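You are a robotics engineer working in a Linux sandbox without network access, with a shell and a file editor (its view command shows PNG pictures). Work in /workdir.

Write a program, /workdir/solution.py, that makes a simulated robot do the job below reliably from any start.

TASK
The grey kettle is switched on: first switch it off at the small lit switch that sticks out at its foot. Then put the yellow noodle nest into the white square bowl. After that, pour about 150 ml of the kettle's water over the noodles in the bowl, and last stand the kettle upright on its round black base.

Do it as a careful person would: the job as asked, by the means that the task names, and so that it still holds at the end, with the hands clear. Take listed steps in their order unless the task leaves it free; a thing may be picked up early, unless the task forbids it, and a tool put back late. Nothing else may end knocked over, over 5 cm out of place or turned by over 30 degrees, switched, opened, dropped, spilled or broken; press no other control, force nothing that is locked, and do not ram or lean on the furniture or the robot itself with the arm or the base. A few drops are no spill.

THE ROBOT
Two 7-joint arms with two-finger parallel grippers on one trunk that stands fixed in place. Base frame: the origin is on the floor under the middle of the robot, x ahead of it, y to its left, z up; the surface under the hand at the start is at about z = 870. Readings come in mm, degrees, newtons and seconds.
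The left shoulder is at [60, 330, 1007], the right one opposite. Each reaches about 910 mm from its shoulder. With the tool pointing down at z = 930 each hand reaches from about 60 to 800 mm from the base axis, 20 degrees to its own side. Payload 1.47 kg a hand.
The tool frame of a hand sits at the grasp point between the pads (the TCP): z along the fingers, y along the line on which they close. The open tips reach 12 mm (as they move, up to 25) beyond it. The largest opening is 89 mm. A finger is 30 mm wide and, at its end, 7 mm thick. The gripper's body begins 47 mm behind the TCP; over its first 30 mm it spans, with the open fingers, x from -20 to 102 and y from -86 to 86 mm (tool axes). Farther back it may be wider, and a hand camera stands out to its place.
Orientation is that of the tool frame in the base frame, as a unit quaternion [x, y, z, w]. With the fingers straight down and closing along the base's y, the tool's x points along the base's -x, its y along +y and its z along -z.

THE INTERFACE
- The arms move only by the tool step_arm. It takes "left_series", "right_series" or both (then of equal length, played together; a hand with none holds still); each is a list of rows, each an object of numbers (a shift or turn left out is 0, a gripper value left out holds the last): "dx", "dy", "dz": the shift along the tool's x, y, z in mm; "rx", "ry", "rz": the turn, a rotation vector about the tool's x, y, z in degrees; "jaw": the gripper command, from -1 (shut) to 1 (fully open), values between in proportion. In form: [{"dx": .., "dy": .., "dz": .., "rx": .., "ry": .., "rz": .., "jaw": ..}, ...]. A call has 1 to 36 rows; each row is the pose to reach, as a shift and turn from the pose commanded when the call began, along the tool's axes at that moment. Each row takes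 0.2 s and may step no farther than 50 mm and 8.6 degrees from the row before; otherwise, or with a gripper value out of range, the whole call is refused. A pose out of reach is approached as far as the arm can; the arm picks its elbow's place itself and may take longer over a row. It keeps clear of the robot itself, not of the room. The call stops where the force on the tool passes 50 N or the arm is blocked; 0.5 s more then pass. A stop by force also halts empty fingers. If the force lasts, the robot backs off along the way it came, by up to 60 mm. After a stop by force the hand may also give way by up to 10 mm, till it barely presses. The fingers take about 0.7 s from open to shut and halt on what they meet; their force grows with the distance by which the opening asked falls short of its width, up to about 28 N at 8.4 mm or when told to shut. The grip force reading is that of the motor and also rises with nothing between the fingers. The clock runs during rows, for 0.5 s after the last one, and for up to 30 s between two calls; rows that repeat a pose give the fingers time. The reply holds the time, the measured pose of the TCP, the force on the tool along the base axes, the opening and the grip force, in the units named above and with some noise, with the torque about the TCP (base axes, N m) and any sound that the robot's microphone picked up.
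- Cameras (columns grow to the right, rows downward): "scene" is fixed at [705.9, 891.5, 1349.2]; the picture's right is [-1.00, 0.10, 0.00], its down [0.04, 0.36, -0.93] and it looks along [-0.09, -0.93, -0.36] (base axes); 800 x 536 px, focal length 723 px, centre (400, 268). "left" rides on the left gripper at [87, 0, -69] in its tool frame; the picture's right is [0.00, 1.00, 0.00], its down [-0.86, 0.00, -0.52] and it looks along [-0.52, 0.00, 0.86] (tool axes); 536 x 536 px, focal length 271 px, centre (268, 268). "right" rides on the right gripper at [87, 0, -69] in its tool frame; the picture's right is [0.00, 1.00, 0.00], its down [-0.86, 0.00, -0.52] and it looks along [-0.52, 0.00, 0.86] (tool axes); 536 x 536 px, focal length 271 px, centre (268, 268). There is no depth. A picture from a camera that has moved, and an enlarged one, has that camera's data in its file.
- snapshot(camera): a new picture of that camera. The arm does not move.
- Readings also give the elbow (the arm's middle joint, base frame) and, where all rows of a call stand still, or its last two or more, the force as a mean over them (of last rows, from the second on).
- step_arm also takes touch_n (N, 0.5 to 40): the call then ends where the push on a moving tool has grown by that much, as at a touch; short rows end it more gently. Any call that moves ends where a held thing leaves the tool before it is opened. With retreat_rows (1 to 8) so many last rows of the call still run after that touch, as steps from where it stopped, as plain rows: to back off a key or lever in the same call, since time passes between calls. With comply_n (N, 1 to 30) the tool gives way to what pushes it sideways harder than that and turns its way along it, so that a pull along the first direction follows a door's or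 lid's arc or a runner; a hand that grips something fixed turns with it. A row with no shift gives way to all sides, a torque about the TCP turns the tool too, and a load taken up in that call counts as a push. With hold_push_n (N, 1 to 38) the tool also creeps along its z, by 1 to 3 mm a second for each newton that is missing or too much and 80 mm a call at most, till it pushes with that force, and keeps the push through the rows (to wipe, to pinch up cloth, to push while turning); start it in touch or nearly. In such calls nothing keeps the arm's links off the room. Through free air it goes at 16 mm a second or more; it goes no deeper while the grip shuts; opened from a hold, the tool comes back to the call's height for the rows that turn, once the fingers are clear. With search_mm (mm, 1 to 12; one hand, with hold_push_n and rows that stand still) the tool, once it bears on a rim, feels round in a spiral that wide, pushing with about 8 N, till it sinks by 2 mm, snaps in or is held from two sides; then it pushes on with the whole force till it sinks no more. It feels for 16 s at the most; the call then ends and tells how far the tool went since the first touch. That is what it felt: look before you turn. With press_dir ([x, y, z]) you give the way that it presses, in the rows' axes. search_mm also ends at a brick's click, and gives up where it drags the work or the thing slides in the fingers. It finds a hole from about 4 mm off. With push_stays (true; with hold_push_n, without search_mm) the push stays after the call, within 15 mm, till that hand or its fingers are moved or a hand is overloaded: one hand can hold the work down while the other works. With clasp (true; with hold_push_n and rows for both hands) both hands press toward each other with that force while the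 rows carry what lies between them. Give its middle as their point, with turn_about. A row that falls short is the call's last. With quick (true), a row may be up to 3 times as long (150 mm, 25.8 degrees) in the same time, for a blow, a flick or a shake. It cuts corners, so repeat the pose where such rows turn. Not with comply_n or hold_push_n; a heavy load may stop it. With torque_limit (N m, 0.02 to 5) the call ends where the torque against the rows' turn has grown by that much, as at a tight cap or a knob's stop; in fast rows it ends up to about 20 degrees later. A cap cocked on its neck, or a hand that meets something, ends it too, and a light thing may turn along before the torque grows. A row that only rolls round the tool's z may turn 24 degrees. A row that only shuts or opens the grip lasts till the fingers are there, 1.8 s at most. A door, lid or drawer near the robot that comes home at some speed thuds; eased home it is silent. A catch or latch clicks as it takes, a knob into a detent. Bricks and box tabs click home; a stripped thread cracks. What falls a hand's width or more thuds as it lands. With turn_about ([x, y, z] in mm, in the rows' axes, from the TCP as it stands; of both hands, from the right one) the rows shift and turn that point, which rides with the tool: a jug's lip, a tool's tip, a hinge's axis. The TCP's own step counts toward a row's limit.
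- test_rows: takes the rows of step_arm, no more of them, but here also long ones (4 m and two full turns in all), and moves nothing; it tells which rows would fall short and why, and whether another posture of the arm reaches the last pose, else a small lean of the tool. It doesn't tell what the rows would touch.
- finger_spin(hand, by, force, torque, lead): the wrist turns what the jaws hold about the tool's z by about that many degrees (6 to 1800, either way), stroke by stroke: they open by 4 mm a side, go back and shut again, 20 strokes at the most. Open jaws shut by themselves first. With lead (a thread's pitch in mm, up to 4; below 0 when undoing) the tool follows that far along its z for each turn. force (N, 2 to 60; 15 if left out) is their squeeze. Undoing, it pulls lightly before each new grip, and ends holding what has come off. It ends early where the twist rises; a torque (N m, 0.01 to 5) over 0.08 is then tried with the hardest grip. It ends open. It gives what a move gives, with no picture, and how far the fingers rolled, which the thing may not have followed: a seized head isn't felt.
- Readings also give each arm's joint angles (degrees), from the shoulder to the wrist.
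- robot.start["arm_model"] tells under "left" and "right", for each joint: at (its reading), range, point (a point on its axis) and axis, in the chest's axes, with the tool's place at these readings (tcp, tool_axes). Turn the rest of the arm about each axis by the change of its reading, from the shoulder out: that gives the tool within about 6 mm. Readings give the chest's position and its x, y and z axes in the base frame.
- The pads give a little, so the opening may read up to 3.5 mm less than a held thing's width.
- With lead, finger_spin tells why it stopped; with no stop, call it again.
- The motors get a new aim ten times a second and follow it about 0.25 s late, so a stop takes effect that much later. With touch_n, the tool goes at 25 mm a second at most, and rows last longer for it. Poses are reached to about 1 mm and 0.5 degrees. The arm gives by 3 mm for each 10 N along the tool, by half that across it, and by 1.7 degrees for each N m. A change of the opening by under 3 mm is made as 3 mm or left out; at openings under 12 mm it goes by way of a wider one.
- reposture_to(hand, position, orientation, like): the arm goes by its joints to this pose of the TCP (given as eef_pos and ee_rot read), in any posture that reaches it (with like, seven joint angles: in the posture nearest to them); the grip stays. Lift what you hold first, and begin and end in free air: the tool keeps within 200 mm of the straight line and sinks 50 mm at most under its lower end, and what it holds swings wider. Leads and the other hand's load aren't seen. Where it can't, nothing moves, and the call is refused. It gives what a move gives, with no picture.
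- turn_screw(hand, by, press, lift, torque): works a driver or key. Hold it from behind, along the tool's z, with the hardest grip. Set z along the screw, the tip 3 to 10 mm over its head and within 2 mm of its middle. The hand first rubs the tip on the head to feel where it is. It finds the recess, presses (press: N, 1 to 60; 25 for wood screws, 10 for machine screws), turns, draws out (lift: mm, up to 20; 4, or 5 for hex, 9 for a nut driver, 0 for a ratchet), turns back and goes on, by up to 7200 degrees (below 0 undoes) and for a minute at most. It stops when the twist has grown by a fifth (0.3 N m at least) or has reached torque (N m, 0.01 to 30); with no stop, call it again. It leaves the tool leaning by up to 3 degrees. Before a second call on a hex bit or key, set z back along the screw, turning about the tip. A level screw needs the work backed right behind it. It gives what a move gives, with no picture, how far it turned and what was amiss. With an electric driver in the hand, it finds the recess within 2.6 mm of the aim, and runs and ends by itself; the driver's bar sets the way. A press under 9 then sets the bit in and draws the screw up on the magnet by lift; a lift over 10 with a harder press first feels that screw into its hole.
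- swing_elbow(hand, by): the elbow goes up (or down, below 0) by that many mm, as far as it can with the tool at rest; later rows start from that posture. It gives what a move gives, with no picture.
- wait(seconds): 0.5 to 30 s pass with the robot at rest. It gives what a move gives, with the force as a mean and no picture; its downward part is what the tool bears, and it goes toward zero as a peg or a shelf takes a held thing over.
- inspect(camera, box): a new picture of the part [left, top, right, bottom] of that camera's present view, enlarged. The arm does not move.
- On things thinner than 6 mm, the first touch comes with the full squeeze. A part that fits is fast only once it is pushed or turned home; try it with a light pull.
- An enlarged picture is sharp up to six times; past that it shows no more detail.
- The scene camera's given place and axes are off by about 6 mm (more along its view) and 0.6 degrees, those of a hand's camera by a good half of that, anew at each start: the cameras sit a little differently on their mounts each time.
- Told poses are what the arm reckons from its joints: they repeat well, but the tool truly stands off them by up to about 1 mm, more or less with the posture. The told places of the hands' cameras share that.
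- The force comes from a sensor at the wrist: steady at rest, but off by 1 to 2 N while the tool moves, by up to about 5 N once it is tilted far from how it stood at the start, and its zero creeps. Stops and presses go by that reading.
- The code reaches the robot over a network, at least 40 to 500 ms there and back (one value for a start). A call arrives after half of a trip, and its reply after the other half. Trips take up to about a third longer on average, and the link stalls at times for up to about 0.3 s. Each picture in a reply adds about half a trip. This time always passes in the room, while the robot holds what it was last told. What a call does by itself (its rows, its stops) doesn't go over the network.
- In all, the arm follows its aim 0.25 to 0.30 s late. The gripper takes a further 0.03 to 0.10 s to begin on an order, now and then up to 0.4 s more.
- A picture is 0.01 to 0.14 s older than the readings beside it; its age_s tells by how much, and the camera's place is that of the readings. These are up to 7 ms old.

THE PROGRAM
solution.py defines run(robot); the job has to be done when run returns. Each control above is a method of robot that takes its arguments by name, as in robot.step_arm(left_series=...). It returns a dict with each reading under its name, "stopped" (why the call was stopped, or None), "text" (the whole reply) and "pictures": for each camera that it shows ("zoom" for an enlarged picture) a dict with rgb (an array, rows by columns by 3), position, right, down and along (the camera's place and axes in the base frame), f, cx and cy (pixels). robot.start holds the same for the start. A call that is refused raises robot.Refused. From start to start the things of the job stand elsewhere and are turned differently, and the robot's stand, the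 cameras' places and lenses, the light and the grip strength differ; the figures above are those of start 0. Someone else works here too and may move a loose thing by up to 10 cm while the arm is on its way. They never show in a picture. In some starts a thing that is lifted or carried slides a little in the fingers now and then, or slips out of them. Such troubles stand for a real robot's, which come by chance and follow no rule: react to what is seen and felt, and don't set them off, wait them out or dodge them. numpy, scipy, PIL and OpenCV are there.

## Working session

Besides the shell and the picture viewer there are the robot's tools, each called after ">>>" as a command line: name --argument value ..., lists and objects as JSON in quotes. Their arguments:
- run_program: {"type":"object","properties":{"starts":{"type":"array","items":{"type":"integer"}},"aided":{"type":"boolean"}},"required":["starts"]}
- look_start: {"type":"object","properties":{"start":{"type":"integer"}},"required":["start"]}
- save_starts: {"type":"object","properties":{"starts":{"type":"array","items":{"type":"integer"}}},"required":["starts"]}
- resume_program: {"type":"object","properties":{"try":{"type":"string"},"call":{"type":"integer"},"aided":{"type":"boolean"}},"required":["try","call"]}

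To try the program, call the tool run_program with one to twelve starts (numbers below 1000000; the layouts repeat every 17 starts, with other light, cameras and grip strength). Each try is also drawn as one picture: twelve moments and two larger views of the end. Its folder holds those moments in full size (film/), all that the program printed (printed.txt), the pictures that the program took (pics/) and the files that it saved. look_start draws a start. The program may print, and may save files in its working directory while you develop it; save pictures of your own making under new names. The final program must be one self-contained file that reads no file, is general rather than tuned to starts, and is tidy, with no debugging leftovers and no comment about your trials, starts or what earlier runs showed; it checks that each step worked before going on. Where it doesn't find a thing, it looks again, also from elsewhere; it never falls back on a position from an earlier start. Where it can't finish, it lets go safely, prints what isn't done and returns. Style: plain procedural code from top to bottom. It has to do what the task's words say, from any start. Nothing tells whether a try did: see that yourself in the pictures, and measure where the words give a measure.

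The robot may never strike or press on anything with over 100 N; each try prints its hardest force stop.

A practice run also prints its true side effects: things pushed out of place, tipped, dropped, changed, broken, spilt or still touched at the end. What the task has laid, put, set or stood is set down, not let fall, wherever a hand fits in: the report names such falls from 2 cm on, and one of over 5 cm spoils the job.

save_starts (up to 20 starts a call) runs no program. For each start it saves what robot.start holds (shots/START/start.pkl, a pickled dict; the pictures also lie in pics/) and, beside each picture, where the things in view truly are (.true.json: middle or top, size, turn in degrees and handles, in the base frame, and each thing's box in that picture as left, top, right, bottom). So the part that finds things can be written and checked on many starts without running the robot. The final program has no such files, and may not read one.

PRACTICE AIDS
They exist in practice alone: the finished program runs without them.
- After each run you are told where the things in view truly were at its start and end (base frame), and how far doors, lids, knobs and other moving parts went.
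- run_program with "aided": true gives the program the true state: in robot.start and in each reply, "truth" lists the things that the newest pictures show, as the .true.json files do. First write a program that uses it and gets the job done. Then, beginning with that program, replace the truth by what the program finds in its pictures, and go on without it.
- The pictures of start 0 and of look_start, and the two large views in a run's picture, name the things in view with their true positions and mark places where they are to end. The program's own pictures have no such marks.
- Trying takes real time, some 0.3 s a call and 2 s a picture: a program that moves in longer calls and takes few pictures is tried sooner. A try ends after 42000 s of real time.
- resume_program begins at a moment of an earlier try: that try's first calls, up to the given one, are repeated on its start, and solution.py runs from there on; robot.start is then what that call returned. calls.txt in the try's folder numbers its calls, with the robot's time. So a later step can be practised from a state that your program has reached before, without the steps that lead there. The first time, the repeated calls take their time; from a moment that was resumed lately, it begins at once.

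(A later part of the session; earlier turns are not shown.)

>>> run_program --starts '[10,2,0,3,8,29]' --aided true

```text
start 10: the program ran to its end; ended at 71 s after 54 calls; force stops 0; side effects: white bowl was pushed out of place; picture: runs/013_start10/film.png
truly, at the start (base frame, mm): kettle switch middle [764.0, -57.0, 899.0], turned to 14.0 degrees (shut 0.0, open 14.0); noodle nest middle [348.0, 64.0, 884.0], turned 147.0 degrees; square bowl middle [644.0, -59.0, 904.0], turned -62.0 degrees; kettle middle [860.0, -34.0, 984.0], turned -90.0 degrees; dish cloth middle [332.0, -244.0, 885.0], its own corners [[401.0, -131.0, 871.0], [404.0, -280.0, 874.0], [295.0, -337.0, 872.0], [184.0, -202.0, 866.0]], 40% lying open; kitchen scale tare button middle [484.0, 155.0, 889.0], slid to -0.0 (shut 0.0, open 2.0)
truly, at the end (base frame, mm): kettle switch middle [764.0, -58.0, 908.0], turned to 0.0 degrees (shut 0.0, open 14.0); noodle nest middle [348.0, 64.0, 884.0], turned 147.0 degrees; square bowl middle [576.0, -132.0, 904.0], turned -67.0 degrees; kettle middle [861.0, -34.0, 984.0], turned -90.0 degrees; kettle lid middle [861.0, -6.0, 1085.0], turned to -0.0 degrees (shut 0.0, open 82.0); kitchen scale tare button middle [484.0, 155.0, 889.0], slid to -0.0 (shut 0.0, open 2.0); kettle base middle [860.0, -2.0, 881.0], turned -90.0 degrees; kitchen scale middle [570.0, 210.0, 879.0], turned -90.0 degrees; dish cloth middle [332.0, -244.0, 885.0], its own corners [[401.0, -131.0, 871.0], [404.0, -280.0, 874.0], [295.0, -337.0, 872.0], [184.0, -202.0, 866.0]], 40% lying open; lid middle [770.0, 270.0, 929.0], turned -90.0 degrees
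truly, parts that move: kettle switch turns from 0 (shut) to 14 (open) degrees: 14 at the start, 0 to 14 on the way, 0 at the end; kitchen scale tare button slides from 0 (shut) to 2 (open) mm: -0 at the start, -0 to -0 on the way, -0 at the end; kettle lid turns from 0 (shut) to 82 (open) degrees: -0 at the start, -0 to -0 on the way, -0 at the end
12,-6,113,40,11,-44
 32 inspect right ['view', 'find']
 33 snapshot right ['view', 'find']
 34 inspect right ['view', 'find']
 35 snapshot right ['view', 'find']
 36  46.7 follow<move<flip_switch r p=[717.3 -85.  947.6] F=[ 0.4 -0.3 -0.1] T=[1 5 7] gap=42.0/0 q=20,26,4,105,50,4,-56
 37 inspect right ['view', 'find']
 38 snapshot right ['view', 'find']
 39  50.6 follow<feel<flip_switch r p=[752.  -64.6 909.1] F=[ 0.3 -0.3 -0.1] T=[2 3 7] gap=42.0/0 q=21,36,4,95,49,3,-55
 40  52.6 follow<set_gap<flip_switch r p=[751.6 -64.1 909.3] F=[0.1 0.2 0.1] T=[22 18 50] gap=25.9/28 q=21,36,4,95,49,3,-54
 41  53.7 follow<flip_switch<switch_off r p=[752.  -64.2 911.2] F=[-5.  -0.4  0.5] T=[ 11 -19 -20] gap=25.9/28 q=26,36,-2,94,45,8,-48
      ~ kettle switch [764.  -57.  900.   12.1   0. ] 
 42  54.8 follow<flip_switch<switch_off r p=[752.1 -64.  914.1] F=[-5.1 -0.3  1.2] T=[  3 -10   8] gap=25.9/28 q=30,36,-9,92,40,14,-41
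      ~ kettle switch [764.  -58.  902.    9.3   0. ] 
 43  56.0 follow<flip_switch<switch_off r p=[752.3 -64.  915.6] F=[-6.6 -0.9  2.1] T=[39  9 24] gap=25.9/28 q=31,37,-12,91,38,17,-39
 44  57.1 follow<flip_switch<switch_off r p=[753.4 -64.1 917.2] F=[-10.6  -1.7   4. ] T=[ 11  -9 -18] gap=25.9/28 q=32,37,-14,89,36,21,-36
      ~ kettle switch [764.  -58.  904.    6.1   0. ] 
 45  58.3 follow<flip_switch<switch_off r p=[754.1 -63.9 919.3] F=[-8.4 -0.8  4.6] T=[13  1  5] gap=25.9/28 q=33,38,-16,87,33,25,-33
      ~ kettle switch [764.  -58.  905.    3.9   0. ] 
 46  59.5 follow<flip_switch<switch_off r p=[754.1 -63.8 920.8] F=[-8.7 -1.6  5.4] T=[19 16 44] gap=25.9/28 q=34,38,-18,85,32,28,-31
      ~ kettle switch [764. -58. 907.   2.   0.] 
 47  60.6 follow<flip_switch<switch_off r p=[754.5 -63.5 922.4] F=[-9.6 -2.4  6.7] T=[26 -3 21] gap=25.9/28 q=34,39,-19,82,30,31,-29 heard: click
      ~ kettle switch [764.  -58.  908.    0.3   0. ] 
 48  62.8 follow<set_gap<flip_switch r p=[754.5 -63.5 922.5] F=[-0.  -0.4 -0.3] T=[ 5 -3  4] gap=42.3/0 q=34,39,-19,83,30,31,-29
 49  65.3 follow<move<flip_switch r p=[ 685.1 -106.  1019. ] F=[ 0.2 -0.3 -0.3] T=[ 3 -2  5] gap=42.3/0 q=32,13,-12,112,42,12,-46
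 50  67.2 follow<move<travel r p=[ 641.7 -121.2 1109.8] F=[0.4 0.  0. ] T=[-2  6  4] gap=42.3/0 q=36,-1,-17,116,20,20,-27
 51  69.8 swing<travel<overlook r p=[ 595.   -73.8 1130.3] F=[-0.1 -0.3  0.4] T=[0 5 6] gap=42.3/0 q=15,-8,7,125,-54,7,58
 52 inspect right ['view', 'find']
 53 snapshot right ['view', 'find']
 54 inspect right ['view', 'lamp_is_lit']
cpu 1.5

start 2: the program ran to its end; ended at 65 s after 48 calls; force stops 0; side effects: none; picture: runs/013_start2/film.png
truly, at the start (base frame, mm): kettle switch middle [764.0, -57.0, 899.0], turned to 14.0 degrees (shut 0.0, open 14.0); noodle nest middle [344.0, 252.0, 884.0], turned -33.0 degrees; square bowl middle [606.0, -128.0, 904.0], turned 115.0 degrees; kettle middle [860.0, -34.0, 984.0], turned -90.0 degrees; dish cloth middle [332.0, -244.0, 885.0], its own corners [[401.0, -131.0, 871.0], [404.0, -280.0, 874.0], [295.0, -337.0, 872.0], [184.0, -202.0, 866.0]], 40% lying open; kitchen scale tare button middle [484.0, 155.0, 889.0], slid to -0.0 (shut 0.0, open 2.0)
truly, at the end (base frame, mm): kettle switch middle [764.0, -57.0, 908.0], turned to 0.0 degrees (shut 0.0, open 14.0); noodle nest middle [344.0, 252.0, 884.0], turned -33.0 degrees; square bowl middle [583.0, -143.0, 904.0], turned 110.0 degrees; kettle middle [861.0, -33.0, 984.0], turned -90.0 degrees; kettle lid middle [861.0, -5.0, 1085.0], turned to -0.0 degrees (shut 0.0, open 82.0); kitchen scale tare button middle [484.0, 155.0, 889.0], slid to -0.0 (shut 0.0, open 2.0); kettle base middle [860.0, -2.0, 881.0], turned -90.0 degrees; kitchen scale middle [570.0, 210.0, 879.0], turned -90.0 degrees; dish cloth middle [332.0, -244.0, 885.0], its own corners [[401.0, -131.0, 871.0], [404.0, -280.0, 874.0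], [295.0, -337.0, 872.0], [184.0, -202.0, 866.0]], 40% lying open; lid middle [770.0, 270.0, 929.0], turned -90.0 degrees
truly, parts that move: kettle switch turns from 0 (shut) to 14 (open) degrees: 14 at the start, -0 to 14 on the way, 0 at the end; kitchen scale tare button slides from 0 (shut) to 2 (open) mm: -0 at the start, -0 to -0 on the way, -0 at the end; kettle lid turns from 0 (shut) to 82 (open) degrees: -0 at the start, -0 to -0 on the way, -0 at the end
0.6] T=[-6 -5 -9] gap=42.0/0 q=21,12,0,113,37,10,-42
 26 inspect right ['view', 'find']
 27 snapshot right ['view', 'find']
 28 inspect right ['view', 'find']
 29 snapshot right ['view', 'find']
 30  41.0 follow<move<flip_switch r p=[717.7 -84.9 947.8] F=[-0.5  0.3  0.7] T=[-6 -1 -8] gap=42.0/0 q=14,26,11,106,40,2,-48
 31 inspect right ['view', 'find']
 32 snapshot right ['view', 'find']
 33  44.8 follow<feel<flip_switch r p=[752.  -64.8 909.3] F=[-0.6  0.2  0.6] T=[-4 -2 -6] gap=42.0/0 q=16,36,10,96,38,1,-46
 34  46.8 follow<set_gap<flip_switch r p=[751.8 -65.  909.1] F=[-0.7  0.   0.8] T=[-22 -12 -44] gap=26.0/28 q=16,36,10,97,38,1,-47
 35  48.0 follow<flip_switch<switch_off r p=[751.8 -64.8 911.3] F=[-3.5 -1.9  1.3] T=[ 16 -12 -14] gap=26.0/28 q=21,36,3,95,36,6,-42
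      ~ kettle switch [764.  -57.  900.   11.8   0. ] 
 36  49.1 follow<flip_switch<switch_off r p=[752.5 -64.5 911.8] F=[-3.6 -1.1  0.3] T=[ -4 -16  -4] gap=26.0/28 q=24,36,-3,93,32,12,-37
 37  50.3 follow<flip_switch<switch_off r p=[752.8 -64.3 913.6] F=[-3.6 -1.6 -0.5] T=[ -1 -11   1] gap=26.0/28 q=27,36,-6,91,30,16,-33
 38  51.4 follow<flip_switch<switch_off r p=[753.  -64.1 914.9] F=[-2.9 -1.5 -2.7] T=[ -8   0 -25] gap=26.0/27 q=28,37,-8,90,28,19,-31
      ~ kettle switch [764.  -57.  901.   10.1   0. ] 
 39  52.6 follow<flip_switch<switch_off r p=[753.7 -64.1 917.1] F=[-4.9 -2.3 -3. ] T=[-30   5 -46] gap=26.0/28 q=28,37,-10,87,26,23,-29
      ~ kettle switch [764.  -57.  903.    7.9   0. ] 
 40  53.7 follow<flip_switch<switch_off r p=[753.7 -63.1 919. ] F=[-2.9 -1.5 -6.2] T=[-13  35 -14] gap=26.0/28 q=29,38,-11,85,25,27,-27
      ~ kettle switch [764.  -57.  904.    5.7   0. ] 
 41  54.9 follow<flip_switch<switch_off r p=[754.3 -63.8 923.7] F=[-4.3 -1.5 -4.5] T=[2 8 3] gap=26.0/28 q=30,38,-12,83,24,30,-26 heard: click
      ~ kettle switch [764. -57. 909.  -0.   0.] 
 42  57.0 follow<set_gap<flip_switch r p=[754.2 -63.9 923.8] F=[-0.6  0.1 -0.1] T=[-3 -4 -4] gap=42.4/0 q=30,38,-12,83,24,30,-26
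 43  59.6 follow<move<flip_switch r p=[ 683.1 -104.8 1027. ] F=[-0.5  0.1  0.6] T=[-5  0 -7] gap=42.4/0 q=24,12,-3,112,39,11,-44
 44  61.3 follow<move<travel r p=[ 643.7 -119.1 1109.3] F=[-0.7  0.3  0.5] T=[-5 -4 -9] gap=42.4/0 q=26,-1,-7,116,24,20,-30
 45  64.0 swing<travel<overlook r p=[ 594.9  -73.5 1130.5] F=[-1.3  0.4  0.7] T=[ -4  -3 -11] gap=42.4/0 q=13,-8,9,125,-54,6,58
 46 inspect right ['view', 'find']
 47 snapshot right ['view', 'find']
 48 inspect right ['view', 'lamp_is_lit']
cpu 1.4

start 0: the program ran to its end; ended at 39 s after 29 calls; force stops 0; side effects: none; picture: runs/013_start0/film.png
truly, at the start (base frame, mm): kettle switch middle [814.0, -107.0, 899.0], turned to 14.0 degrees (shut 0.0, open 14.0); noodle nest middle [443.0, 294.0, 884.0], turned 33.0 degrees; square bowl middle [602.0, -63.0, 904.0], turned 5.0 degrees; kettle middle [910.0, -84.0, 984.0], turned -90.0 degrees; kitchen scale tare button middle [534.0, 105.0, 889.0], slid to -0.0 (shut 0.0, open 2.0); dish cloth middle [382.0, -294.0, 885.0], its own corners [[451.0, -181.0, 871.0], [454.0, -330.0, 874.0], [345.0, -387.0, 872.0], [234.0, -252.0, 866.0]], 40% lying open; kitchen scale middle [620.0, 160.0, 879.0], turned -90.0 degrees
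truly, at the end (base frame, mm): kettle switch middle [814.0, -107.0, 908.0], turned to 0.0 degrees (shut 0.0, open 14.0); noodle nest middle [443.0, 294.0, 884.0], turned 33.0 degrees; square bowl middle [602.0, -63.0, 904.0], turned 5.0 degrees; kettle middle [911.0, -83.0, 984.0], turned -90.0 degrees; kettle lid middle [911.0, -55.0, 1085.0], turned to -0.0 degrees (shut 0.0, open 82.0); kitchen scale tare button middle [534.0, 105.0, 889.0], slid to -0.0 (shut 0.0, open 2.0); kettle base middle [910.0, -52.0, 881.0], turned -90.0 degrees; kitchen scale middle [620.0, 160.0, 879.0], turned -90.0 degrees; dish cloth middle [382.0, -294.0, 885.0], its own corners [[451.0, -181.0, 871.0], [454.0, -330.0, 874.0], [345.0, -387.0, 872.0], [234.0, -252.0, 866.0]], 40% lying open; lid middle [820.0, 220.0, 929.0], turned -90.0 degrees
truly, parts that move: kettle switch turns from 0 (shut) to 14 (open) degrees: 14 at the start, 0 to 14 on the way, 0 at the end; kitchen scale tare button slides from 0 (shut) to 2 (open) mm: -0 at the start, -0 to -0 on the way, -0 at the end; kettle lid turns from 0 (shut) to 82 (open) degrees: -0 at the start, -0 to -0 on the way, -0 at the end
h r p=[ 732.2 -155.4 1024. ] F=[-0.  -0.7  0.6] T=[7 5 8] gap=41.6/0 q=15,18,-1,103,41,17,-50
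  8 inspect right ['view', 'find']
  9 snapshot right ['view', 'find']
 10 inspect right ['view', 'find']
 11 snapshot right ['view', 'find']
 12  14.3 follow<move<flip_switch r p=[ 767.8 -133.9  948.1] F=[-0.1 -0.7  0.7] T=[7 6 8] gap=41.6/0 q=12,31,5,96,47,10,-57
 13 inspect right ['view', 'find']
 14 snapshot right ['view', 'find']
 15  18.1 follow<feel<flip_switch r p=[ 802.5 -114.8  909. ] F=[ 0.1 -0.2  0.5] T=[3 8 5] gap=41.6/0 q=14,42,5,85,45,10,-56
 16  20.7 follow<set_gap<flip_switch r p=[ 802.1 -115.   908.6] F=[-0.2 -0.8  0.5] T=[  5  14 -27] gap=26.0/28 q=14,42,5,85,44,10,-55
 17  21.9 follow<flip_switch<switch_off r p=[ 802.  -115.3  911.1] F=[-1.9 -2.7 -2.2] T=[18 12 15] gap=26.0/28 q=17,42,-1,84,41,15,-49
      ~ kettle switch [ 814.  -107.   900.    11.2    0. ] 
 18  23.0 follow<flip_switch<switch_off r p=[ 802.5 -114.6  913.5] F=[-4.4 -3.5 -1.3] T=[16 23 -4] gap=26.0/28 q=20,42,-5,82,37,20,-44
      ~ kettle switch [ 814.  -107.   902.     8.5    0. ] 
 19  24.2 follow<flip_switch<switch_off r p=[ 802.6 -114.7  915.7] F=[-5.3 -3.5 -0.4] T=[  8  21 -14] gap=26.0/28 q=21,43,-8,80,35,23,-41
      ~ kettle switch [ 814.  -107.   904.     6.2    0. ] 
 20  25.3 follow<flip_switch<switch_off r p=[ 803.2 -114.3  917.4] F=[-8.3 -5.4  1. ] T=[26 30 21] gap=26.0/28 q=22,43,-10,78,33,27,-38
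      ~ kettle switch [ 814.  -107.   905.     4.1    0. ] 
 21  26.5 follow<flip_switch<switch_off r p=[ 803.9 -114.1  919.3] F=[-6.6 -4.8  2.1] T=[24 33  9] gap=26.0/28 q=23,44,-11,75,31,30,-36
      ~ kettle switch [ 814.  -107.   907.     1.8    0. ] 
 22  27.6 follow<flip_switch<switch_off r p=[ 804.2 -113.6  920.9] F=[-7.  -5.4  3.2] T=[36 23  8] gap=26.0/28 q=23,45,-12,73,30,33,-34 heard: click
      ~ kettle switch [ 814.  -107.   908.     0.1    0. ] 
 23  30.2 follow<set_gap<flip_switch r p=[ 804.2 -113.5  920.9] F=[-0.1 -0.7  0.4] T=[7 4 4] gap=42.4/0 q=24,45,-12,73,30,33,-34
 24  33.6 follow<move<flip_switch r p=[ 734.2 -153.1 1020.1] F=[-0.1 -0.6  0.7] T=[6 7 7] gap=42.4/0 q=18,19,-3,102,44,18,-53
 25  35.5 follow<move<travel r p=[ 690.  -164.8 1109.3] F=[ 0.  -0.7  0.6] T=[6 7 8] gap=42.4/0 q=20,6,-8,107,32,26,-41
 26  37.9 swing<travel<overlook r p=[ 645.6 -124.  1129.9] F=[ 0.1 -1.1  0.1] T=[11  5 16] gap=42.4/0 q=24,-3,-9,122,-37,2,37
 27 inspect right ['view', 'find']
 28 snapshot right ['view', 'find']
 29 inspect right ['view', 'lamp_is_lit']
cpu 0.6

start 3: the program ran to its end; ended at 36 s after 30 calls; force stops 0; side effects: none; picture: runs/013_start3/film.png
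truly, at the start (base frame, mm): kettle switch middle [764.0, -157.0, 899.0], turned to 14.0 degrees (shut 0.0, open 14.0); noodle nest middle [376.0, 50.0, 884.0], turned -86.0 degrees; square bowl middle [460.0, -82.0, 904.0], turned 170.0 degrees; kettle middle [860.0, -134.0, 984.0], turned -90.0 degrees; kitchen scale tare button middle [484.0, 55.0, 889.0], slid to -0.0 (shut 0.0, open 2.0); kitchen scale middle [570.0, 110.0, 879.0], turned -90.0 degrees; dish cloth middle [332.0, -344.0, 885.0], its own corners [[401.0, -231.0, 871.0], [404.0, -380.0, 874.0], [295.0, -437.0, 872.0], [184.0, -302.0, 866.0]], 40% lying open
truly, at the end (base frame, mm): kettle switch middle [764.0, -158.0, 908.0], turned to 0.0 degrees (shut 0.0, open 14.0); noodle nest middle [376.0, 50.0, 884.0], turned -86.0 degrees; square bowl middle [460.0, -82.0, 904.0], turned 170.0 degrees; kettle middle [860.0, -133.0, 984.0], turned -90.0 degrees; kettle lid middle [861.0, -105.0, 1085.0], turned to -0.0 degrees (shut 0.0, open 82.0); kitchen scale tare button middle [484.0, 55.0, 889.0], slid to -0.0 (shut 0.0, open 2.0); kitchen scale middle [570.0, 110.0, 879.0], turned -90.0 degrees; kettle base middle [860.0, -102.0, 881.0], turned -90.0 degrees; dish cloth middle [332.0, -344.0, 885.0], its own corners [[401.0, -231.0, 871.0], [404.0, -380.0, 874.0], [295.0, -437.0, 872.0], [184.0, -302.0, 866.0]], 40% lying open; lid middle [770.0, 170.0, 929.0], turned -90.0 degrees
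truly, parts that move: kettle switch turns from 0 (shut) to 14 (open) degrees: 14 at the start, 0 to 14 on the way, 0 at the end; kitchen scale tare button slides from 0 (shut) to 2 (open) mm: -0 at the start, -0 to -0 on the way, -0 at the end; kettle lid turns from 0 (shut) to 82 (open) degrees: -0 at the start, -0 to -0 on the way, -0 at the end
9 snapshot right ['view', 'find']
 10 inspect right ['view', 'find']
 11 snapshot right ['view', 'find']
 12  12.8 follow<move<flip_switch r p=[ 717.9 -185.6  947.2] F=[-0.8  0.  -0.4] T=[  4 -14  -4] gap=42.3/0 q=10,21,4,108,65,11,-77
 13 inspect right ['view', 'find']
 14 snapshot right ['view', 'find']
 15  16.3 follow<feel<flip_switch r p=[ 751.5 -164.   909.9] F=[-0.6  0.  -0.7] T=[  6 -16  -2] gap=42.3/0 q=10,31,6,100,66,9,-78
 16  18.2 follow<set_gap<flip_switch r p=[ 751.6 -164.2  909.2] F=[-0.7 -0.3 -0.4] T=[  3 -21 -31] gap=26.0/28 q=10,31,6,99,66,9,-78
 17  19.4 follow<flip_switch<switch_off r p=[ 751.9 -164.2  911.2] F=[-1.4 -1.1  0.1] T=[ 31 -14  11] gap=26.0/29 q=14,31,1,99,59,12,-69
      ~ kettle switch [ 764. -157.  900.   12.    0.] 
 18  20.4 follow<flip_switch<switch_off r p=[ 752.1 -163.9  914. ] F=[-3.8 -1.   2. ] T=[ 17 -18 -34] gap=26.0/28 q=19,31,-6,98,50,17,-59
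      ~ kettle switch [ 764.  -157.   902.     9.1    0. ] 
 19  21.6 follow<flip_switch<switch_off r p=[ 752.4 -164.   915.6] F=[-7.9 -1.4  3. ] T=[  5 -26 -11] gap=26.0/28 q=21,31,-9,97,46,19,-55
 20  22.7 follow<flip_switch<switch_off r p=[ 752.9 -164.   916.6] F=[-11.2  -1.2   4.5] T=[  6 -31  -3] gap=26.0/28 q=22,32,-11,96,44,22,-52
      ~ kettle switch [ 764.  -157.   903.     6.7    0. ] 
 21  23.8 follow<flip_switch<switch_off r p=[ 753.3 -163.8  918.8] F=[-11.1  -1.2   5.1] T=[ 23 -19 -22] gap=26.0/28 q=24,32,-14,94,40,26,-47
      ~ kettle switch [ 764.  -158.   905.     4.5    0. ] 
 22  24.9 follow<flip_switch<switch_off r p=[ 753.8 -163.7  919.8] F=[-9.9 -0.9  5.2] T=[ 32  -2 -20] gap=26.0/28 q=25,33,-15,92,38,28,-45
 23  26.0 follow<flip_switch<switch_off r p=[ 754.5 -163.5  921.8] F=[-10.7  -1.1   4.9] T=[ 25   4 -12] gap=26.0/28 q=26,34,-17,90,35,32,-42
      ~ kettle switch [ 764.  -158.   907.     1.1    0. ] 
 24  28.2 follow<set_gap<flip_switch r p=[ 754.6 -163.5  922. ] F=[-0.3  0.1 -0.3] T=[  1 -13  -2] gap=42.3/0 q=26,34,-17,90,35,32,-42 heard: click
 25  30.7 follow<move<flip_switch r p=[ 684.5 -205.3 1021.1] F=[-0.6 -0.2 -0.2] T=[  5 -10   0] gap=42.3/0 q=21,8,-10,115,55,18,-66
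 26  32.4 follow<move<travel r p=[ 641.4 -214.  1109.1] F=[-0.3  0.3 -1.2] T=[  4 -15  -6] gap=42.3/0 q=21,-5,-12,119,34,25,-47
 27  34.6 swing<travel<overlook r p=[ 594.7 -173.3 1130.3] F=[-0.9  0.6 -0.3] T=[  1 -15  -6] gap=42.3/0 q=12,-15,4,137,-4,-1,5
 28 inspect right ['view', 'find']
 29 snapshot right ['view', 'find']
 30 inspect right ['view', 'lamp_is_lit']
cpu 0.7

start 8: the program ran to its end; ended at 34 s after 30 calls; force stops 0; side effects: none; picture: runs/013_start8/film.png
truly, at the start (base frame, mm): kettle switch middle [764.0, -7.0, 899.0], turned to 14.0 degrees (shut 0.0, open 14.0); noodle nest middle [331.0, 110.0, 884.0], turned 107.0 degrees; square bowl middle [510.0, -173.0, 904.0], turned -132.0 degrees; kettle middle [860.0, 17.0, 984.0], turned -90.0 degrees; dish cloth middle [333.0, -194.0, 885.0], its own corners [[401.0, -81.0, 871.0], [404.0, -230.0, 874.0], [295.0, -287.0, 872.0], [184.0, -152.0, 866.0]], 40% lying open; kitchen scale tare button middle [484.0, 205.0, 889.0], slid to -0.0 (shut 0.0, open 2.0)
truly, at the end (base frame, mm): kettle switch middle [764.0, -8.0, 908.0], turned to 0.0 degrees (shut 0.0, open 14.0); noodle nest middle [331.0, 110.0, 884.0], turned 107.0 degrees; square bowl middle [510.0, -173.0, 904.0], turned -132.0 degrees; kettle middle [861.0, 16.0, 984.0], turned -90.0 degrees; kettle lid middle [861.0, 44.0, 1085.0], turned to -0.0 degrees (shut 0.0, open 82.0); kitchen scale tare button middle [484.0, 205.0, 889.0], slid to -0.0 (shut 0.0, open 2.0); kettle base middle [860.0, 48.0, 881.0], turned -90.0 degrees; kitchen scale middle [570.0, 260.0, 879.0], turned -90.0 degrees; dish cloth middle [333.0, -194.0, 885.0], its own corners [[401.0, -81.0, 871.0], [404.0, -230.0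, 874.0], [295.0, -287.0, 872.0], [184.0, -152.0, 866.0]], 40% lying open; lid middle [770.0, 320.0, 929.0], turned -90.0 degrees
truly, parts that move: kettle switch turns from 0 (shut) to 14 (open) degrees: 14 at the start, 0 to 14 on the way, 0 at the end; kitchen scale tare button slides from 0 (shut) to 2 (open) mm: -0 at the start, -0 to -0 on the way, -0 at the end; kettle lid turns from 0 (shut) to 82 (open) degrees: -0 at the start, -0 to -0 on the way, -0 at the end
.1 -33.1 947.4] F=[0.4 0.4 0.3] T=[-11   6  -1] gap=42.0/0 q=24,29,4,102,33,2,-36
 13 inspect right ['view', 'find']
 14 snapshot right ['view', 'find']
 15  16.1 follow<feel<flip_switch r p=[751.7 -14.4 909.6] F=[ 0.3  0.6 -0.3] T=[-9  1 -3] gap=42.0/0 q=25,39,2,92,31,2,-34
 16  17.7 follow<set_gap<flip_switch r p=[751.4 -14.1 909.7] F=[-0.2  1.1 -0.2] T=[ -4   2 -16] gap=26.0/28 q=25,39,2,92,31,2,-34
 17  18.7 follow<flip_switch<switch_off r p=[751.7 -13.7 910.7] F=[-3.3  0.4  0.6] T=[ 6 -8 19] gap=26.0/28 q=28,39,-3,90,30,7,-31
 18  19.7 follow<flip_switch<switch_off r p=[752.1 -13.4 912.3] F=[-5.6 -0.1  0.3] T=[ 10 -18  -7] gap=26.0/28 q=31,40,-7,88,28,13,-27
 19  20.9 follow<flip_switch<switch_off r p=[753.2 -13.4 912.9] F=[-4.4  0.2 -1.4] T=[-19  -9 -20] gap=26.0/28 q=32,40,-9,85,26,18,-25
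 20  21.9 follow<flip_switch<switch_off r p=[753.9 -14.1 914. ] F=[-2.6  0.  -5. ] T=[-6  1 20] gap=26.0/27 q=33,41,-10,84,25,20,-24
 21  22.9 follow<flip_switch<switch_off r p=[754.  -12.5 918.2] F=[-2.8  0.  -5.2] T=[-8  5 11] gap=26.0/28 q=34,41,-12,82,24,24,-21
      ~ kettle switch [765.   -7.  903.   11.5   0. ] 
      ~ kettle [862.  17. 985.   0.   1.] -90.0
      ~ kettle lid [ 864.   45. 1086.   -0.    0.] 
 22  24.1 follow<flip_switch<switch_off r p=[754.3 -12.3 920.1] F=[-2.6 -0.8 -6.2] T=[-10  28   4] gap=26.0/28 q=34,42,-13,78,22,29,-20
      ~ kettle switch [765.   -7.  905.    8.8   0. ] 
 23  25.1 follow<flip_switch<switch_off r p=[755.5 -12.7 924.9] F=[ 0.6  0.8 -6.5] T=[-2 27  1] gap=26.0/28 q=34,42,-14,76,21,32,-19
      ~ kettle switch [766.   -8.  909.    9.3   0. ] 
      ~ kettle [865.  18. 987.   0.   2.] -90.0
      ~ kettle lid [ 869.   48. 1088.   -0.    0.] 
 24  27.2 follow<set_gap<flip_switch r p=[755.4 -12.5 924.7] F=[-0.   0.2 -0.9] T=[-9  4 -1] gap=42.5/0 q=34,42,-14,76,21,32,-19 heard: click
      ~ kettle switch [764.  -8. 908.   0.   0.] 
      ~ kettle [861.  16. 984.   0.   0.] -90.0
      ~ kettle lid [ 861.   44. 1085.   -0.    0.] 
 25  29.6 follow<move<flip_switch r p=[ 680.9  -53.6 1025.5] F=[ 0.4  0.5 -0.3] T=[-9  2 -1] gap=42.5/0 q=33,15,-8,110,29,9,-31
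 26  31.1 follow<move<travel r p=[ 642.1  -71.3 1109.4] F=[ 0.4  0.5 -0.4] T=[-9  1 -2] gap=42.5/0 q=37,2,-13,113,14,18,-18
 27  33.7 swing<travel<overlook r p=[ 595.5  -22.8 1130.6] F=[ 0.3  0.3 -0.1] T=[-8  1 -2] gap=42.5/0 q=38,-3,-10,118,-62,14,68
 28 inspect right ['view', 'find']
 29 snapshot right ['view', 'find']
 30 inspect right ['view', 'lamp_is_lit']
cpu 0.6

start 29: the program ran to its end; ended at 58 s after 48 calls; force stops 0; side effects: white bowl was pushed out of place; picture: runs/013_start29/film.png
truly, at the start (base frame, mm): kettle switch middle [764.0, -107.0, 899.0], turned to 14.0 degrees (shut 0.0, open 14.0); noodle nest middle [239.0, 129.0, 884.0], turned -179.0 degrees; square bowl middle [622.0, -159.0, 904.0], turned 60.0 degrees; kettle middle [860.0, -83.0, 984.0], turned -90.0 degrees; dish cloth middle [333.0, -294.0, 885.0], its own corners [[401.0, -181.0, 871.0], [404.0, -330.0, 874.0], [295.0, -387.0, 872.0], [184.0, -252.0, 866.0]], 40% lying open; kitchen scale tare button middle [484.0, 105.0, 889.0], slid to -0.0 (shut 0.0, open 2.0)
truly, at the end (base frame, mm): kettle switch middle [764.0, -108.0, 908.0], turned to 0.0 degrees (shut 0.0, open 14.0); noodle nest middle [239.0, 129.0, 884.0], turned -179.0 degrees; square bowl middle [574.0, -141.0, 904.0], turned 65.0 degrees; kettle middle [860.0, -84.0, 984.0], turned -90.0 degrees; kettle lid middle [861.0, -56.0, 1085.0], turned to -0.0 degrees (shut 0.0, open 82.0); kitchen scale tare button middle [484.0, 105.0, 889.0], slid to -0.0 (shut 0.0, open 2.0); kettle base middle [860.0, -52.0, 881.0], turned -90.0 degrees; kitchen scale middle [570.0, 160.0, 879.0], turned -90.0 degrees; dish cloth middle [333.0, -294.0, 885.0], its own corners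 [[401.0, -181.0, 871.0], [404.0, -330.0, 874.0], [295.0, -387.0, 872.0], [184.0, -252.0, 866.0]], 40% lying open; lid middle [770.0, 220.0, 929.0], turned -90.0 degrees
truly, parts that move: kettle switch turns from 0 (shut) to 14 (open) degrees: 14 at the start, 0 to 14 on the way, 0 at the end; kitchen scale tare button slides from 0 (shut) to 2 (open) mm: -0 at the start, -0 to -0 on the way, -0 at the end; kettle lid turns from 0 (shut) to 82 (open) degrees: -0 at the start, -0 to -0 on the way, -0 at the end
['view', 'find']
 29 snapshot right ['view', 'find']
 30  36.1 follow<move<flip_switch r p=[ 717.6 -133.3  946.5] F=[-1.4  0.2 -1.7] T=[  7 -31 -10] gap=41.9/0 q=12,24,9,107,57,6,-66
 31 inspect right ['view', 'find']
 32 snapshot right ['view', 'find']
 33  39.2 follow<feel<flip_switch r p=[ 752.4 -114.5  910.3] F=[-1.3  0.4 -1.5] T=[  3 -29 -11] gap=41.9/0 q=13,34,8,98,55,4,-65
 34  40.9 follow<set_gap<flip_switch r p=[ 751.9 -113.7  910.5] F=[-2.2  1.2 -1.6] T=[ 19 -26 -19] gap=25.9/28 q=13,34,9,98,55,4,-65
 35  41.9 follow<flip_switch<switch_off r p=[ 752.4 -113.5  911.9] F=[-6.7  1.2 -0.2] T=[ 25 -40  -8] gap=25.9/28 q=18,33,2,97,50,9,-58
 36  42.9 follow<flip_switch<switch_off r p=[ 752.8 -113.3  914. ] F=[-7.7  0.7  1. ] T=[ 27 -37  12] gap=25.9/28 q=23,33,-5,96,44,14,-50
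      ~ kettle switch [ 764.  -107.   900.    11.1    0. ] 
 37  43.9 follow<flip_switch<switch_off r p=[ 752.9 -113.2  915.6] F=[-7.3  0.6  2.1] T=[ 35 -29   9] gap=25.9/28 q=25,34,-8,95,41,17,-46
      ~ kettle switch [ 764.  -108.   902.     9.6    0. ] 
 38  45.0 follow<flip_switch<switch_off r p=[ 753.2 -112.8  917.6] F=[-7.9  0.4  3.9] T=[ 35 -25  -2] gap=25.9/28 q=27,34,-11,93,38,21,-42
      ~ kettle switch [ 764.  -108.   903.     7.3    0. ] 
 39  46.0 follow<flip_switch<switch_off r p=[ 753.5 -112.7  919. ] F=[-9.   0.6  5.1] T=[ 30 -24  23] gap=25.9/28 q=28,34,-13,92,36,23,-40
 40  47.0 follow<flip_switch<switch_off r p=[ 753.7 -112.4  921. ] F=[-9.   1.7  5.8] T=[ -9 -38 -10] gap=25.9/28 q=29,35,-15,89,33,28,-36
      ~ kettle switch [ 764.  -108.   905.     3.7    0. ] 
 41  48.0 follow<flip_switch<switch_off r p=[ 754.4 -112.1  922. ] F=[-10.1   1.2   6.4] T=[ -2 -38  -7] gap=25.9/28 q=29,36,-16,87,31,30,-35
      ~ kettle switch [ 764.  -108.   907.     2.1    0. ] 
 42  50.5 follow<set_gap<flip_switch r p=[ 754.4 -112.1  922.3] F=[-0.7  0.4 -0.8] T=[  3 -16  -4] gap=42.4/0 q=30,36,-16,87,31,31,-34 heard: click
      ~ kettle switch [ 764. -108.  908.    0.    0.] 
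 43  52.9 follow<move<flip_switch r p=[ 684.4 -155.5 1018.1] F=[-1.3  0.5 -1.5] T=[  4 -28 -13] gap=42.4/0 q=25,10,-8,114,49,14,-56
 44  54.9 follow<move<travel r p=[ 640.4 -166.9 1110.1] F=[-1.3  0.3 -1.8] T=[  6 -31 -11] gap=42.4/0 q=26,-4,-11,118,28,23,-37
 45  57.1 swing<travel<overlook r p=[ 594.9 -122.1 1130.2] F=[-2.2  0.1 -2.6] T=[  7 -50 -10] gap=42.4/0 q=2,-12,16,132,-28,0,32
 46 inspect right ['view', 'find']
 47 snapshot right ['view', 'find']
 48 inspect right ['view', 'lamp_is_lit']
cpu 1.5
```

```bash
cd /workdir && ls && cat b.sh && cat p1_motion.py
```

```text
b.sh
data.py
dev_log.py
dev_truth.py
e1.py
e2.py
e3.py
e4.py
e5.py
emu.py
kin.py
lay.py
lib.py
log.pkl
mock.py
mont.py
ortho.py
ov.py
p1_motion.py
p2_shapes.py
p4_task.py
pics
runs
scan.py
shots
solution.py
start0
summ.py
t.py
vol.py
x1.py
x2.py
#!/bin/sh
# b.sh truth|dev|final
cd /workdir
case $1 in
 truth) cat p1_motion.py p2_shapes.py p4_task.py dev_truth.py dev_log.py $2 > solution.py;;
 dev) cat p1_motion.py p2_shapes.py p3_vision.py p4_task.py dev_log.py $2 > solution.py;;
 final) cat p1_motion.py p2_shapes.py p3_vision.py p4_task.py > solution.py;;
esac
python3 -c "import solution"
"""Switch the kettle off, put the noodle nest into the bowl, pour 150 ml over it, put the kettle back.

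Lengths are in mm and angles in degrees, in the robot's base frame unless a comment says otherwise.
A pose is a pair (position, rotation matrix).
"""
import cv2
import numpy as np
from scipy.optimize import least_squares
from scipy.spatial.transform import Rotation

TABLE = 870.0
UP = np.array([0.0, 0.0, 1.0])
SIDE = {"left": 1, "right": -1}
HAND_CAMERA = np.array([87.0, 0.0, -69.0])  # in the tool frame
CAMERA_DIP = 31.2                           # between the camera's axis and the fingers

state = {}  # the robot, its newest readings and what has been found so far


class Failed(Exception):
    """A step of the job cannot be finished."""


# ---------------------------------------------------------------- geometry

def turn(vector):
    return cv2.Rodrigues(np.radians(np.asarray(vector, float)))[0]


def turn_of(matrix):
    return np.degrees(Rotation.from_matrix(matrix).as_rotvec())


def toward(heading):
    return np.array([np.cos(np.radians(heading)), np.sin(np.radians(heading)), 0.0])


def heading_of(vector):
    return np.degrees(np.arctan2(vector[1], vector[0]))


def at_height(point, z):
    return np.array([point[0], point[1], z], float)


def apart(a, b):
    """Horizontal distance."""
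    return float(np.hypot(a[0] - b[0], a[1] - b[1]))


def tool_axes(heading, pitch, roll=0.0):
    """Fingers along heading, pitch below the horizon; the camera is on top at roll 0."""
    return turn(UP * heading) @ turn([0, 90 + pitch, 0]) @ turn(UP * (180 + roll))


def compose(a, b):
    return a[0] + a[1] @ b[0], a[1] @ b[1]


def inverse(a):
    return -a[1].T @ a[0], a[1].T


def shifted(pose, shift):
    return pose[0] + shift, pose[1]


def between(a, b, share):
    return a[0] + (b[0] - a[0]) * share, a[1] @ turn(turn_of(a[1].T @ b[1]) * share)


# ---------------------------------------------------------------- arm model

def shoulder(hand):
    return np.array(state["model"][hand]["point"][0]) + state["chest"]


def forward(hand, joints):
    """Tool pose, Jacobian and joint places for these joint angles."""
    model = state["model"][hand]
    link, places, axes = (state["chest"], np.eye(3)), [], []
    for point, axis, angle, zero in zip(model["point"], model["axis"], joints, model["at"]):
        point, axis = np.array(point), np.array(axis)
        places.append(link[0] + link[1] @ point)
        axes.append(link[1] @ axis)
        spin = turn(axis * (angle - zero))
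        link = compose(link, (point - spin @ point, spin))
    tool = compose(link, (np.array(model["tcp"]), np.array(model["tool_axes"]).T))
    jacobian = np.r_[np.cross(axes, tool[0] - np.array(places)).T / 300, np.array(axes).T]
    return tool, jacobian, np.array(places)


def predict(hand, joints, path):
    """Follow the path with the least joint motion, as the arm does.

    Gives the last joint angles, or None if the arm is stretched out, nears a joint's end or comes low.
    """
    limits = np.array(state["model"][hand]["range"])
    joints = np.array(joints, float)
    for goal in path:
        begin = forward(hand, joints)[0]
        count = int(np.linalg.norm(goal[0] - begin[0]) / 30 + np.linalg.norm(turn_of(begin[1].T @ goal[1])) / 5) + 1
        for step in range(1, count + 1):
            aim = between(begin, goal, step / count)
            for _ in range(20):
                tool, jacobian, places = forward(hand, joints)
                error = np.r_[(aim[0] - tool[0]) / 300, np.radians(turn_of(aim[1] @ tool[1].T))]
                if np.abs(error).max() < 1e-3:
                    break
                joints += np.degrees(jacobian.T @ np.linalg.solve(jacobian @ jacobian.T + 3e-4 * np.eye(6), error))
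            if np.abs(error).max() > 5e-3 or places[3, 2] < TABLE + 190 or places[4, 2] < TABLE + 130:
                return None
        if np.any(joints < limits[:, 0] + 5) or np.any(joints > limits[:, 1] - 5) or joints[3] < 30:
            return None
    return joints


def posture(hand, path):
    """Joint angles at the path's first pose, elbow up and wrist hardly twisted, from which the arm can follow it."""
    limits = np.array(state["model"][hand]["range"]) + np.outer([10, 10, 10, 8, 10, 10, 30], [1, -1])
    place, axes = path[0]
    swing = -SIDE[hand] * heading_of(place - axes[:, 2] * 200 - shoulder(hand))
    plain = np.array([swing, 15, 0, 105, 0, 45, 0], float)
    care = np.array([0.02, 0.001, 0.04, 0.001, 0.03, 0.001, 0.001])

    def error(joints):
        tool = forward(hand, joints)[0]
        return np.r_[tool[0] - place, 4 * turn_of(tool[1] @ axes.T), care * (joints - plain)]

    found = []
    for spin in (0, -130, 130):
        first = np.clip(plain + spin * np.eye(7)[6], limits[:, 0] + 1, limits[:, 1] - 1)
        fit = least_squares(error, first, bounds=limits.T, xtol=1e-4, max_nfev=40)
        if np.linalg.norm(fit.fun[:6]) < 1 and predict(hand, fit.x, path) is not None:
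            found.append((fit.cost, fit.x))
    return min(found, key=lambda item: item[0])[1] if found else None


# ---------------------------------------------------------------- moving

def call(name, **arguments):
    reply = getattr(state["robot"], name)(**arguments)
    if "left_eef_pos" in reply:
        state["readings"] = reply
    return reply


def reading(hand, name):
    return state["readings"][f"{hand}_{name}"]


def hand_pose(hand):
    return np.array(reading(hand, "eef_pos"), float), Rotation.from_quat(reading(hand, "ee_rot")).as_matrix()


def follow(hand, path, gap=None, **options):
    """Play one row for each pose of the path; tells whether the arm got through without a stop."""
    for first in range(0, len(path), 36):
        back, rows = inverse(hand_pose(hand)), []
        for pose in path[first:first + 36]:
            shift, spin = compose(back, pose)
            rows.append(dict(zip(("dx", "dy", "dz", "rx", "ry", "rz"), map(float, np.r_[shift, turn_of(spin)]))))
            if gap is not None:
                rows[-1]["jaw"] = float(np.clip(gap / 44.5 - 1, -1, 1))
        if call("step_arm", **{f"{hand}_series": rows}, **options)["stopped"]:
            return False
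    return True


def glide(begin, goals, mm, degrees, ease=True):
    """Poses from begin through the goals, on average mm and degrees apart, with a soft start and end."""
    poses = [begin] + list(goals)
    rows = [max(np.linalg.norm(b[0] - a[0]) / mm, np.linalg.norm(turn_of(a[1].T @ b[1])) / degrees, 1e-6)
            for a, b in zip(poses, poses[1:])]
    marks = np.r_[0, np.cumsum(rows)]
    shares = np.linspace(0, 1, int(np.ceil(marks[-1] - 0.01)) + 1)[1:]
    if ease:
        shares = shares * shares * (3 - 2 * shares)
    legs = np.interp(shares * marks[-1], marks, np.arange(len(poses)))
    return [between(poses[min(int(leg), len(rows) - 1)], poses[min(int(leg), len(rows) - 1) + 1],
                    leg - min(int(leg), len(rows) - 1)) for leg in legs]


def move(hand, *goals, mm=25, degrees=5):
    """Go through these poses in free air."""
    here = hand_pose(hand)
    if all(np.linalg.norm(goal[0] - here[0]) < 1.5 and np.linalg.norm(turn_of(here[1].T @ goal[1])) < 1 for goal in goals):
        return
    if not follow(hand, glide(here, goals, mm, degrees)):
        raise Failed(f"the {hand} arm was stopped on its way")


def settle(hand, goal):
    """Take out what is left between the hand and its goal."""
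    follow(hand, glide(hand_pose(hand), [goal], 10, 3) + [goal])


def feel(hand, goal, mm, newtons):
    """Creep to the goal; tells whether the hand touched something before it got there."""
    return not follow(hand, glide(hand_pose(hand), [goal], mm, 3, ease=False), touch_n=newtons)


def set_gap(hand, gap):
    follow(hand, [hand_pose(hand)] * 4, gap)
    return reading(hand, "finger_gap")


def aloft(hand, pose):
    """The pose raised into the free air over the counter, and drawn in if it is far out."""
    rise, line = max(0, TABLE + 240 - pose[0][2]), pose[0] - shoulder(hand)
    return shifted(pose, UP * rise - toward(heading_of(line)) * rise * np.interp(np.hypot(*line[:2]), [400, 600], [0, 0.5]))


def swing(hand, pose, joints):
    reply = call("reposture_to", hand=hand, position=pose[0].tolist(), like=joints.tolist(),
                 orientation=Rotation.from_matrix(pose[1]).as_quat().tolist())
    if reply["stopped"]:
        raise Failed(f"the {hand} arm was stopped on its way")


def swing_is_free(hand, joints):
    """Whether the hand stays high and off the kettle while the joints turn evenly to these angles."""
    for between_joints in np.linspace(reading(hand, "joint angles"), joints, 12)[1:-1]:
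        hull = placed(forward(hand, between_joints)[0], hand_hull(89))
        if hull[:, 2].min() < RIM + 60 or "kettle" in state and off_kettle(hull, state["kettle"]) < 25:
            return False
    return True


def resting_pose(hand):
    return np.array([400, 370 * SIDE[hand], TABLE + 300]), tool_axes(-5 * SIDE[hand], 65)


def park(hand):
    """Out of the other arm's way, high up on the hand's own side."""
    here, rest = hand_pose(hand), resting_pose(hand)
    if apart(here[0], rest[0]) > 20:
        joints = posture(hand, [rest])
        move(hand, aloft(hand, here))
        if not swing_is_free(hand, joints):
            move(hand, (at_height(here[0] + (rest[0] - here[0]) / 3, TABLE + 330), here[1]))
        swing(hand, rest, joints)


def travel(hand, pose, *then):
    """Go to the pose from above, in a posture fit for the poses after it; tells whether there is one."""
    above = aloft(hand, pose)
    joints = posture(hand, [above, pose, *then])
    if joints is None:
        return False
    move(hand, aloft(hand, hand_pose(hand)))
    if not swing_is_free(hand, joints):
        park(hand)
    swing(hand, above, joints)
    move(hand, pose)
    return True


def camera_pose(place, target, roll):
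    """The tool pose that puts the hand's camera at place, looking at target."""
    line = np.asarray(target, float) - place
    dip = np.degrees(np.arctan2(-line[2], np.hypot(line[0], line[1])))
    axes = tool_axes(heading_of(line), dip + (CAMERA_DIP if roll else -CAMERA_DIP), roll)
    return place - axes @ HAND_CAMERA, axes


def weigh(hand, seconds):
    """The downward force on the hand at rest, in newtons."""
    return -call("wait", seconds=seconds)[f"{hand}_mean force"][2]
```

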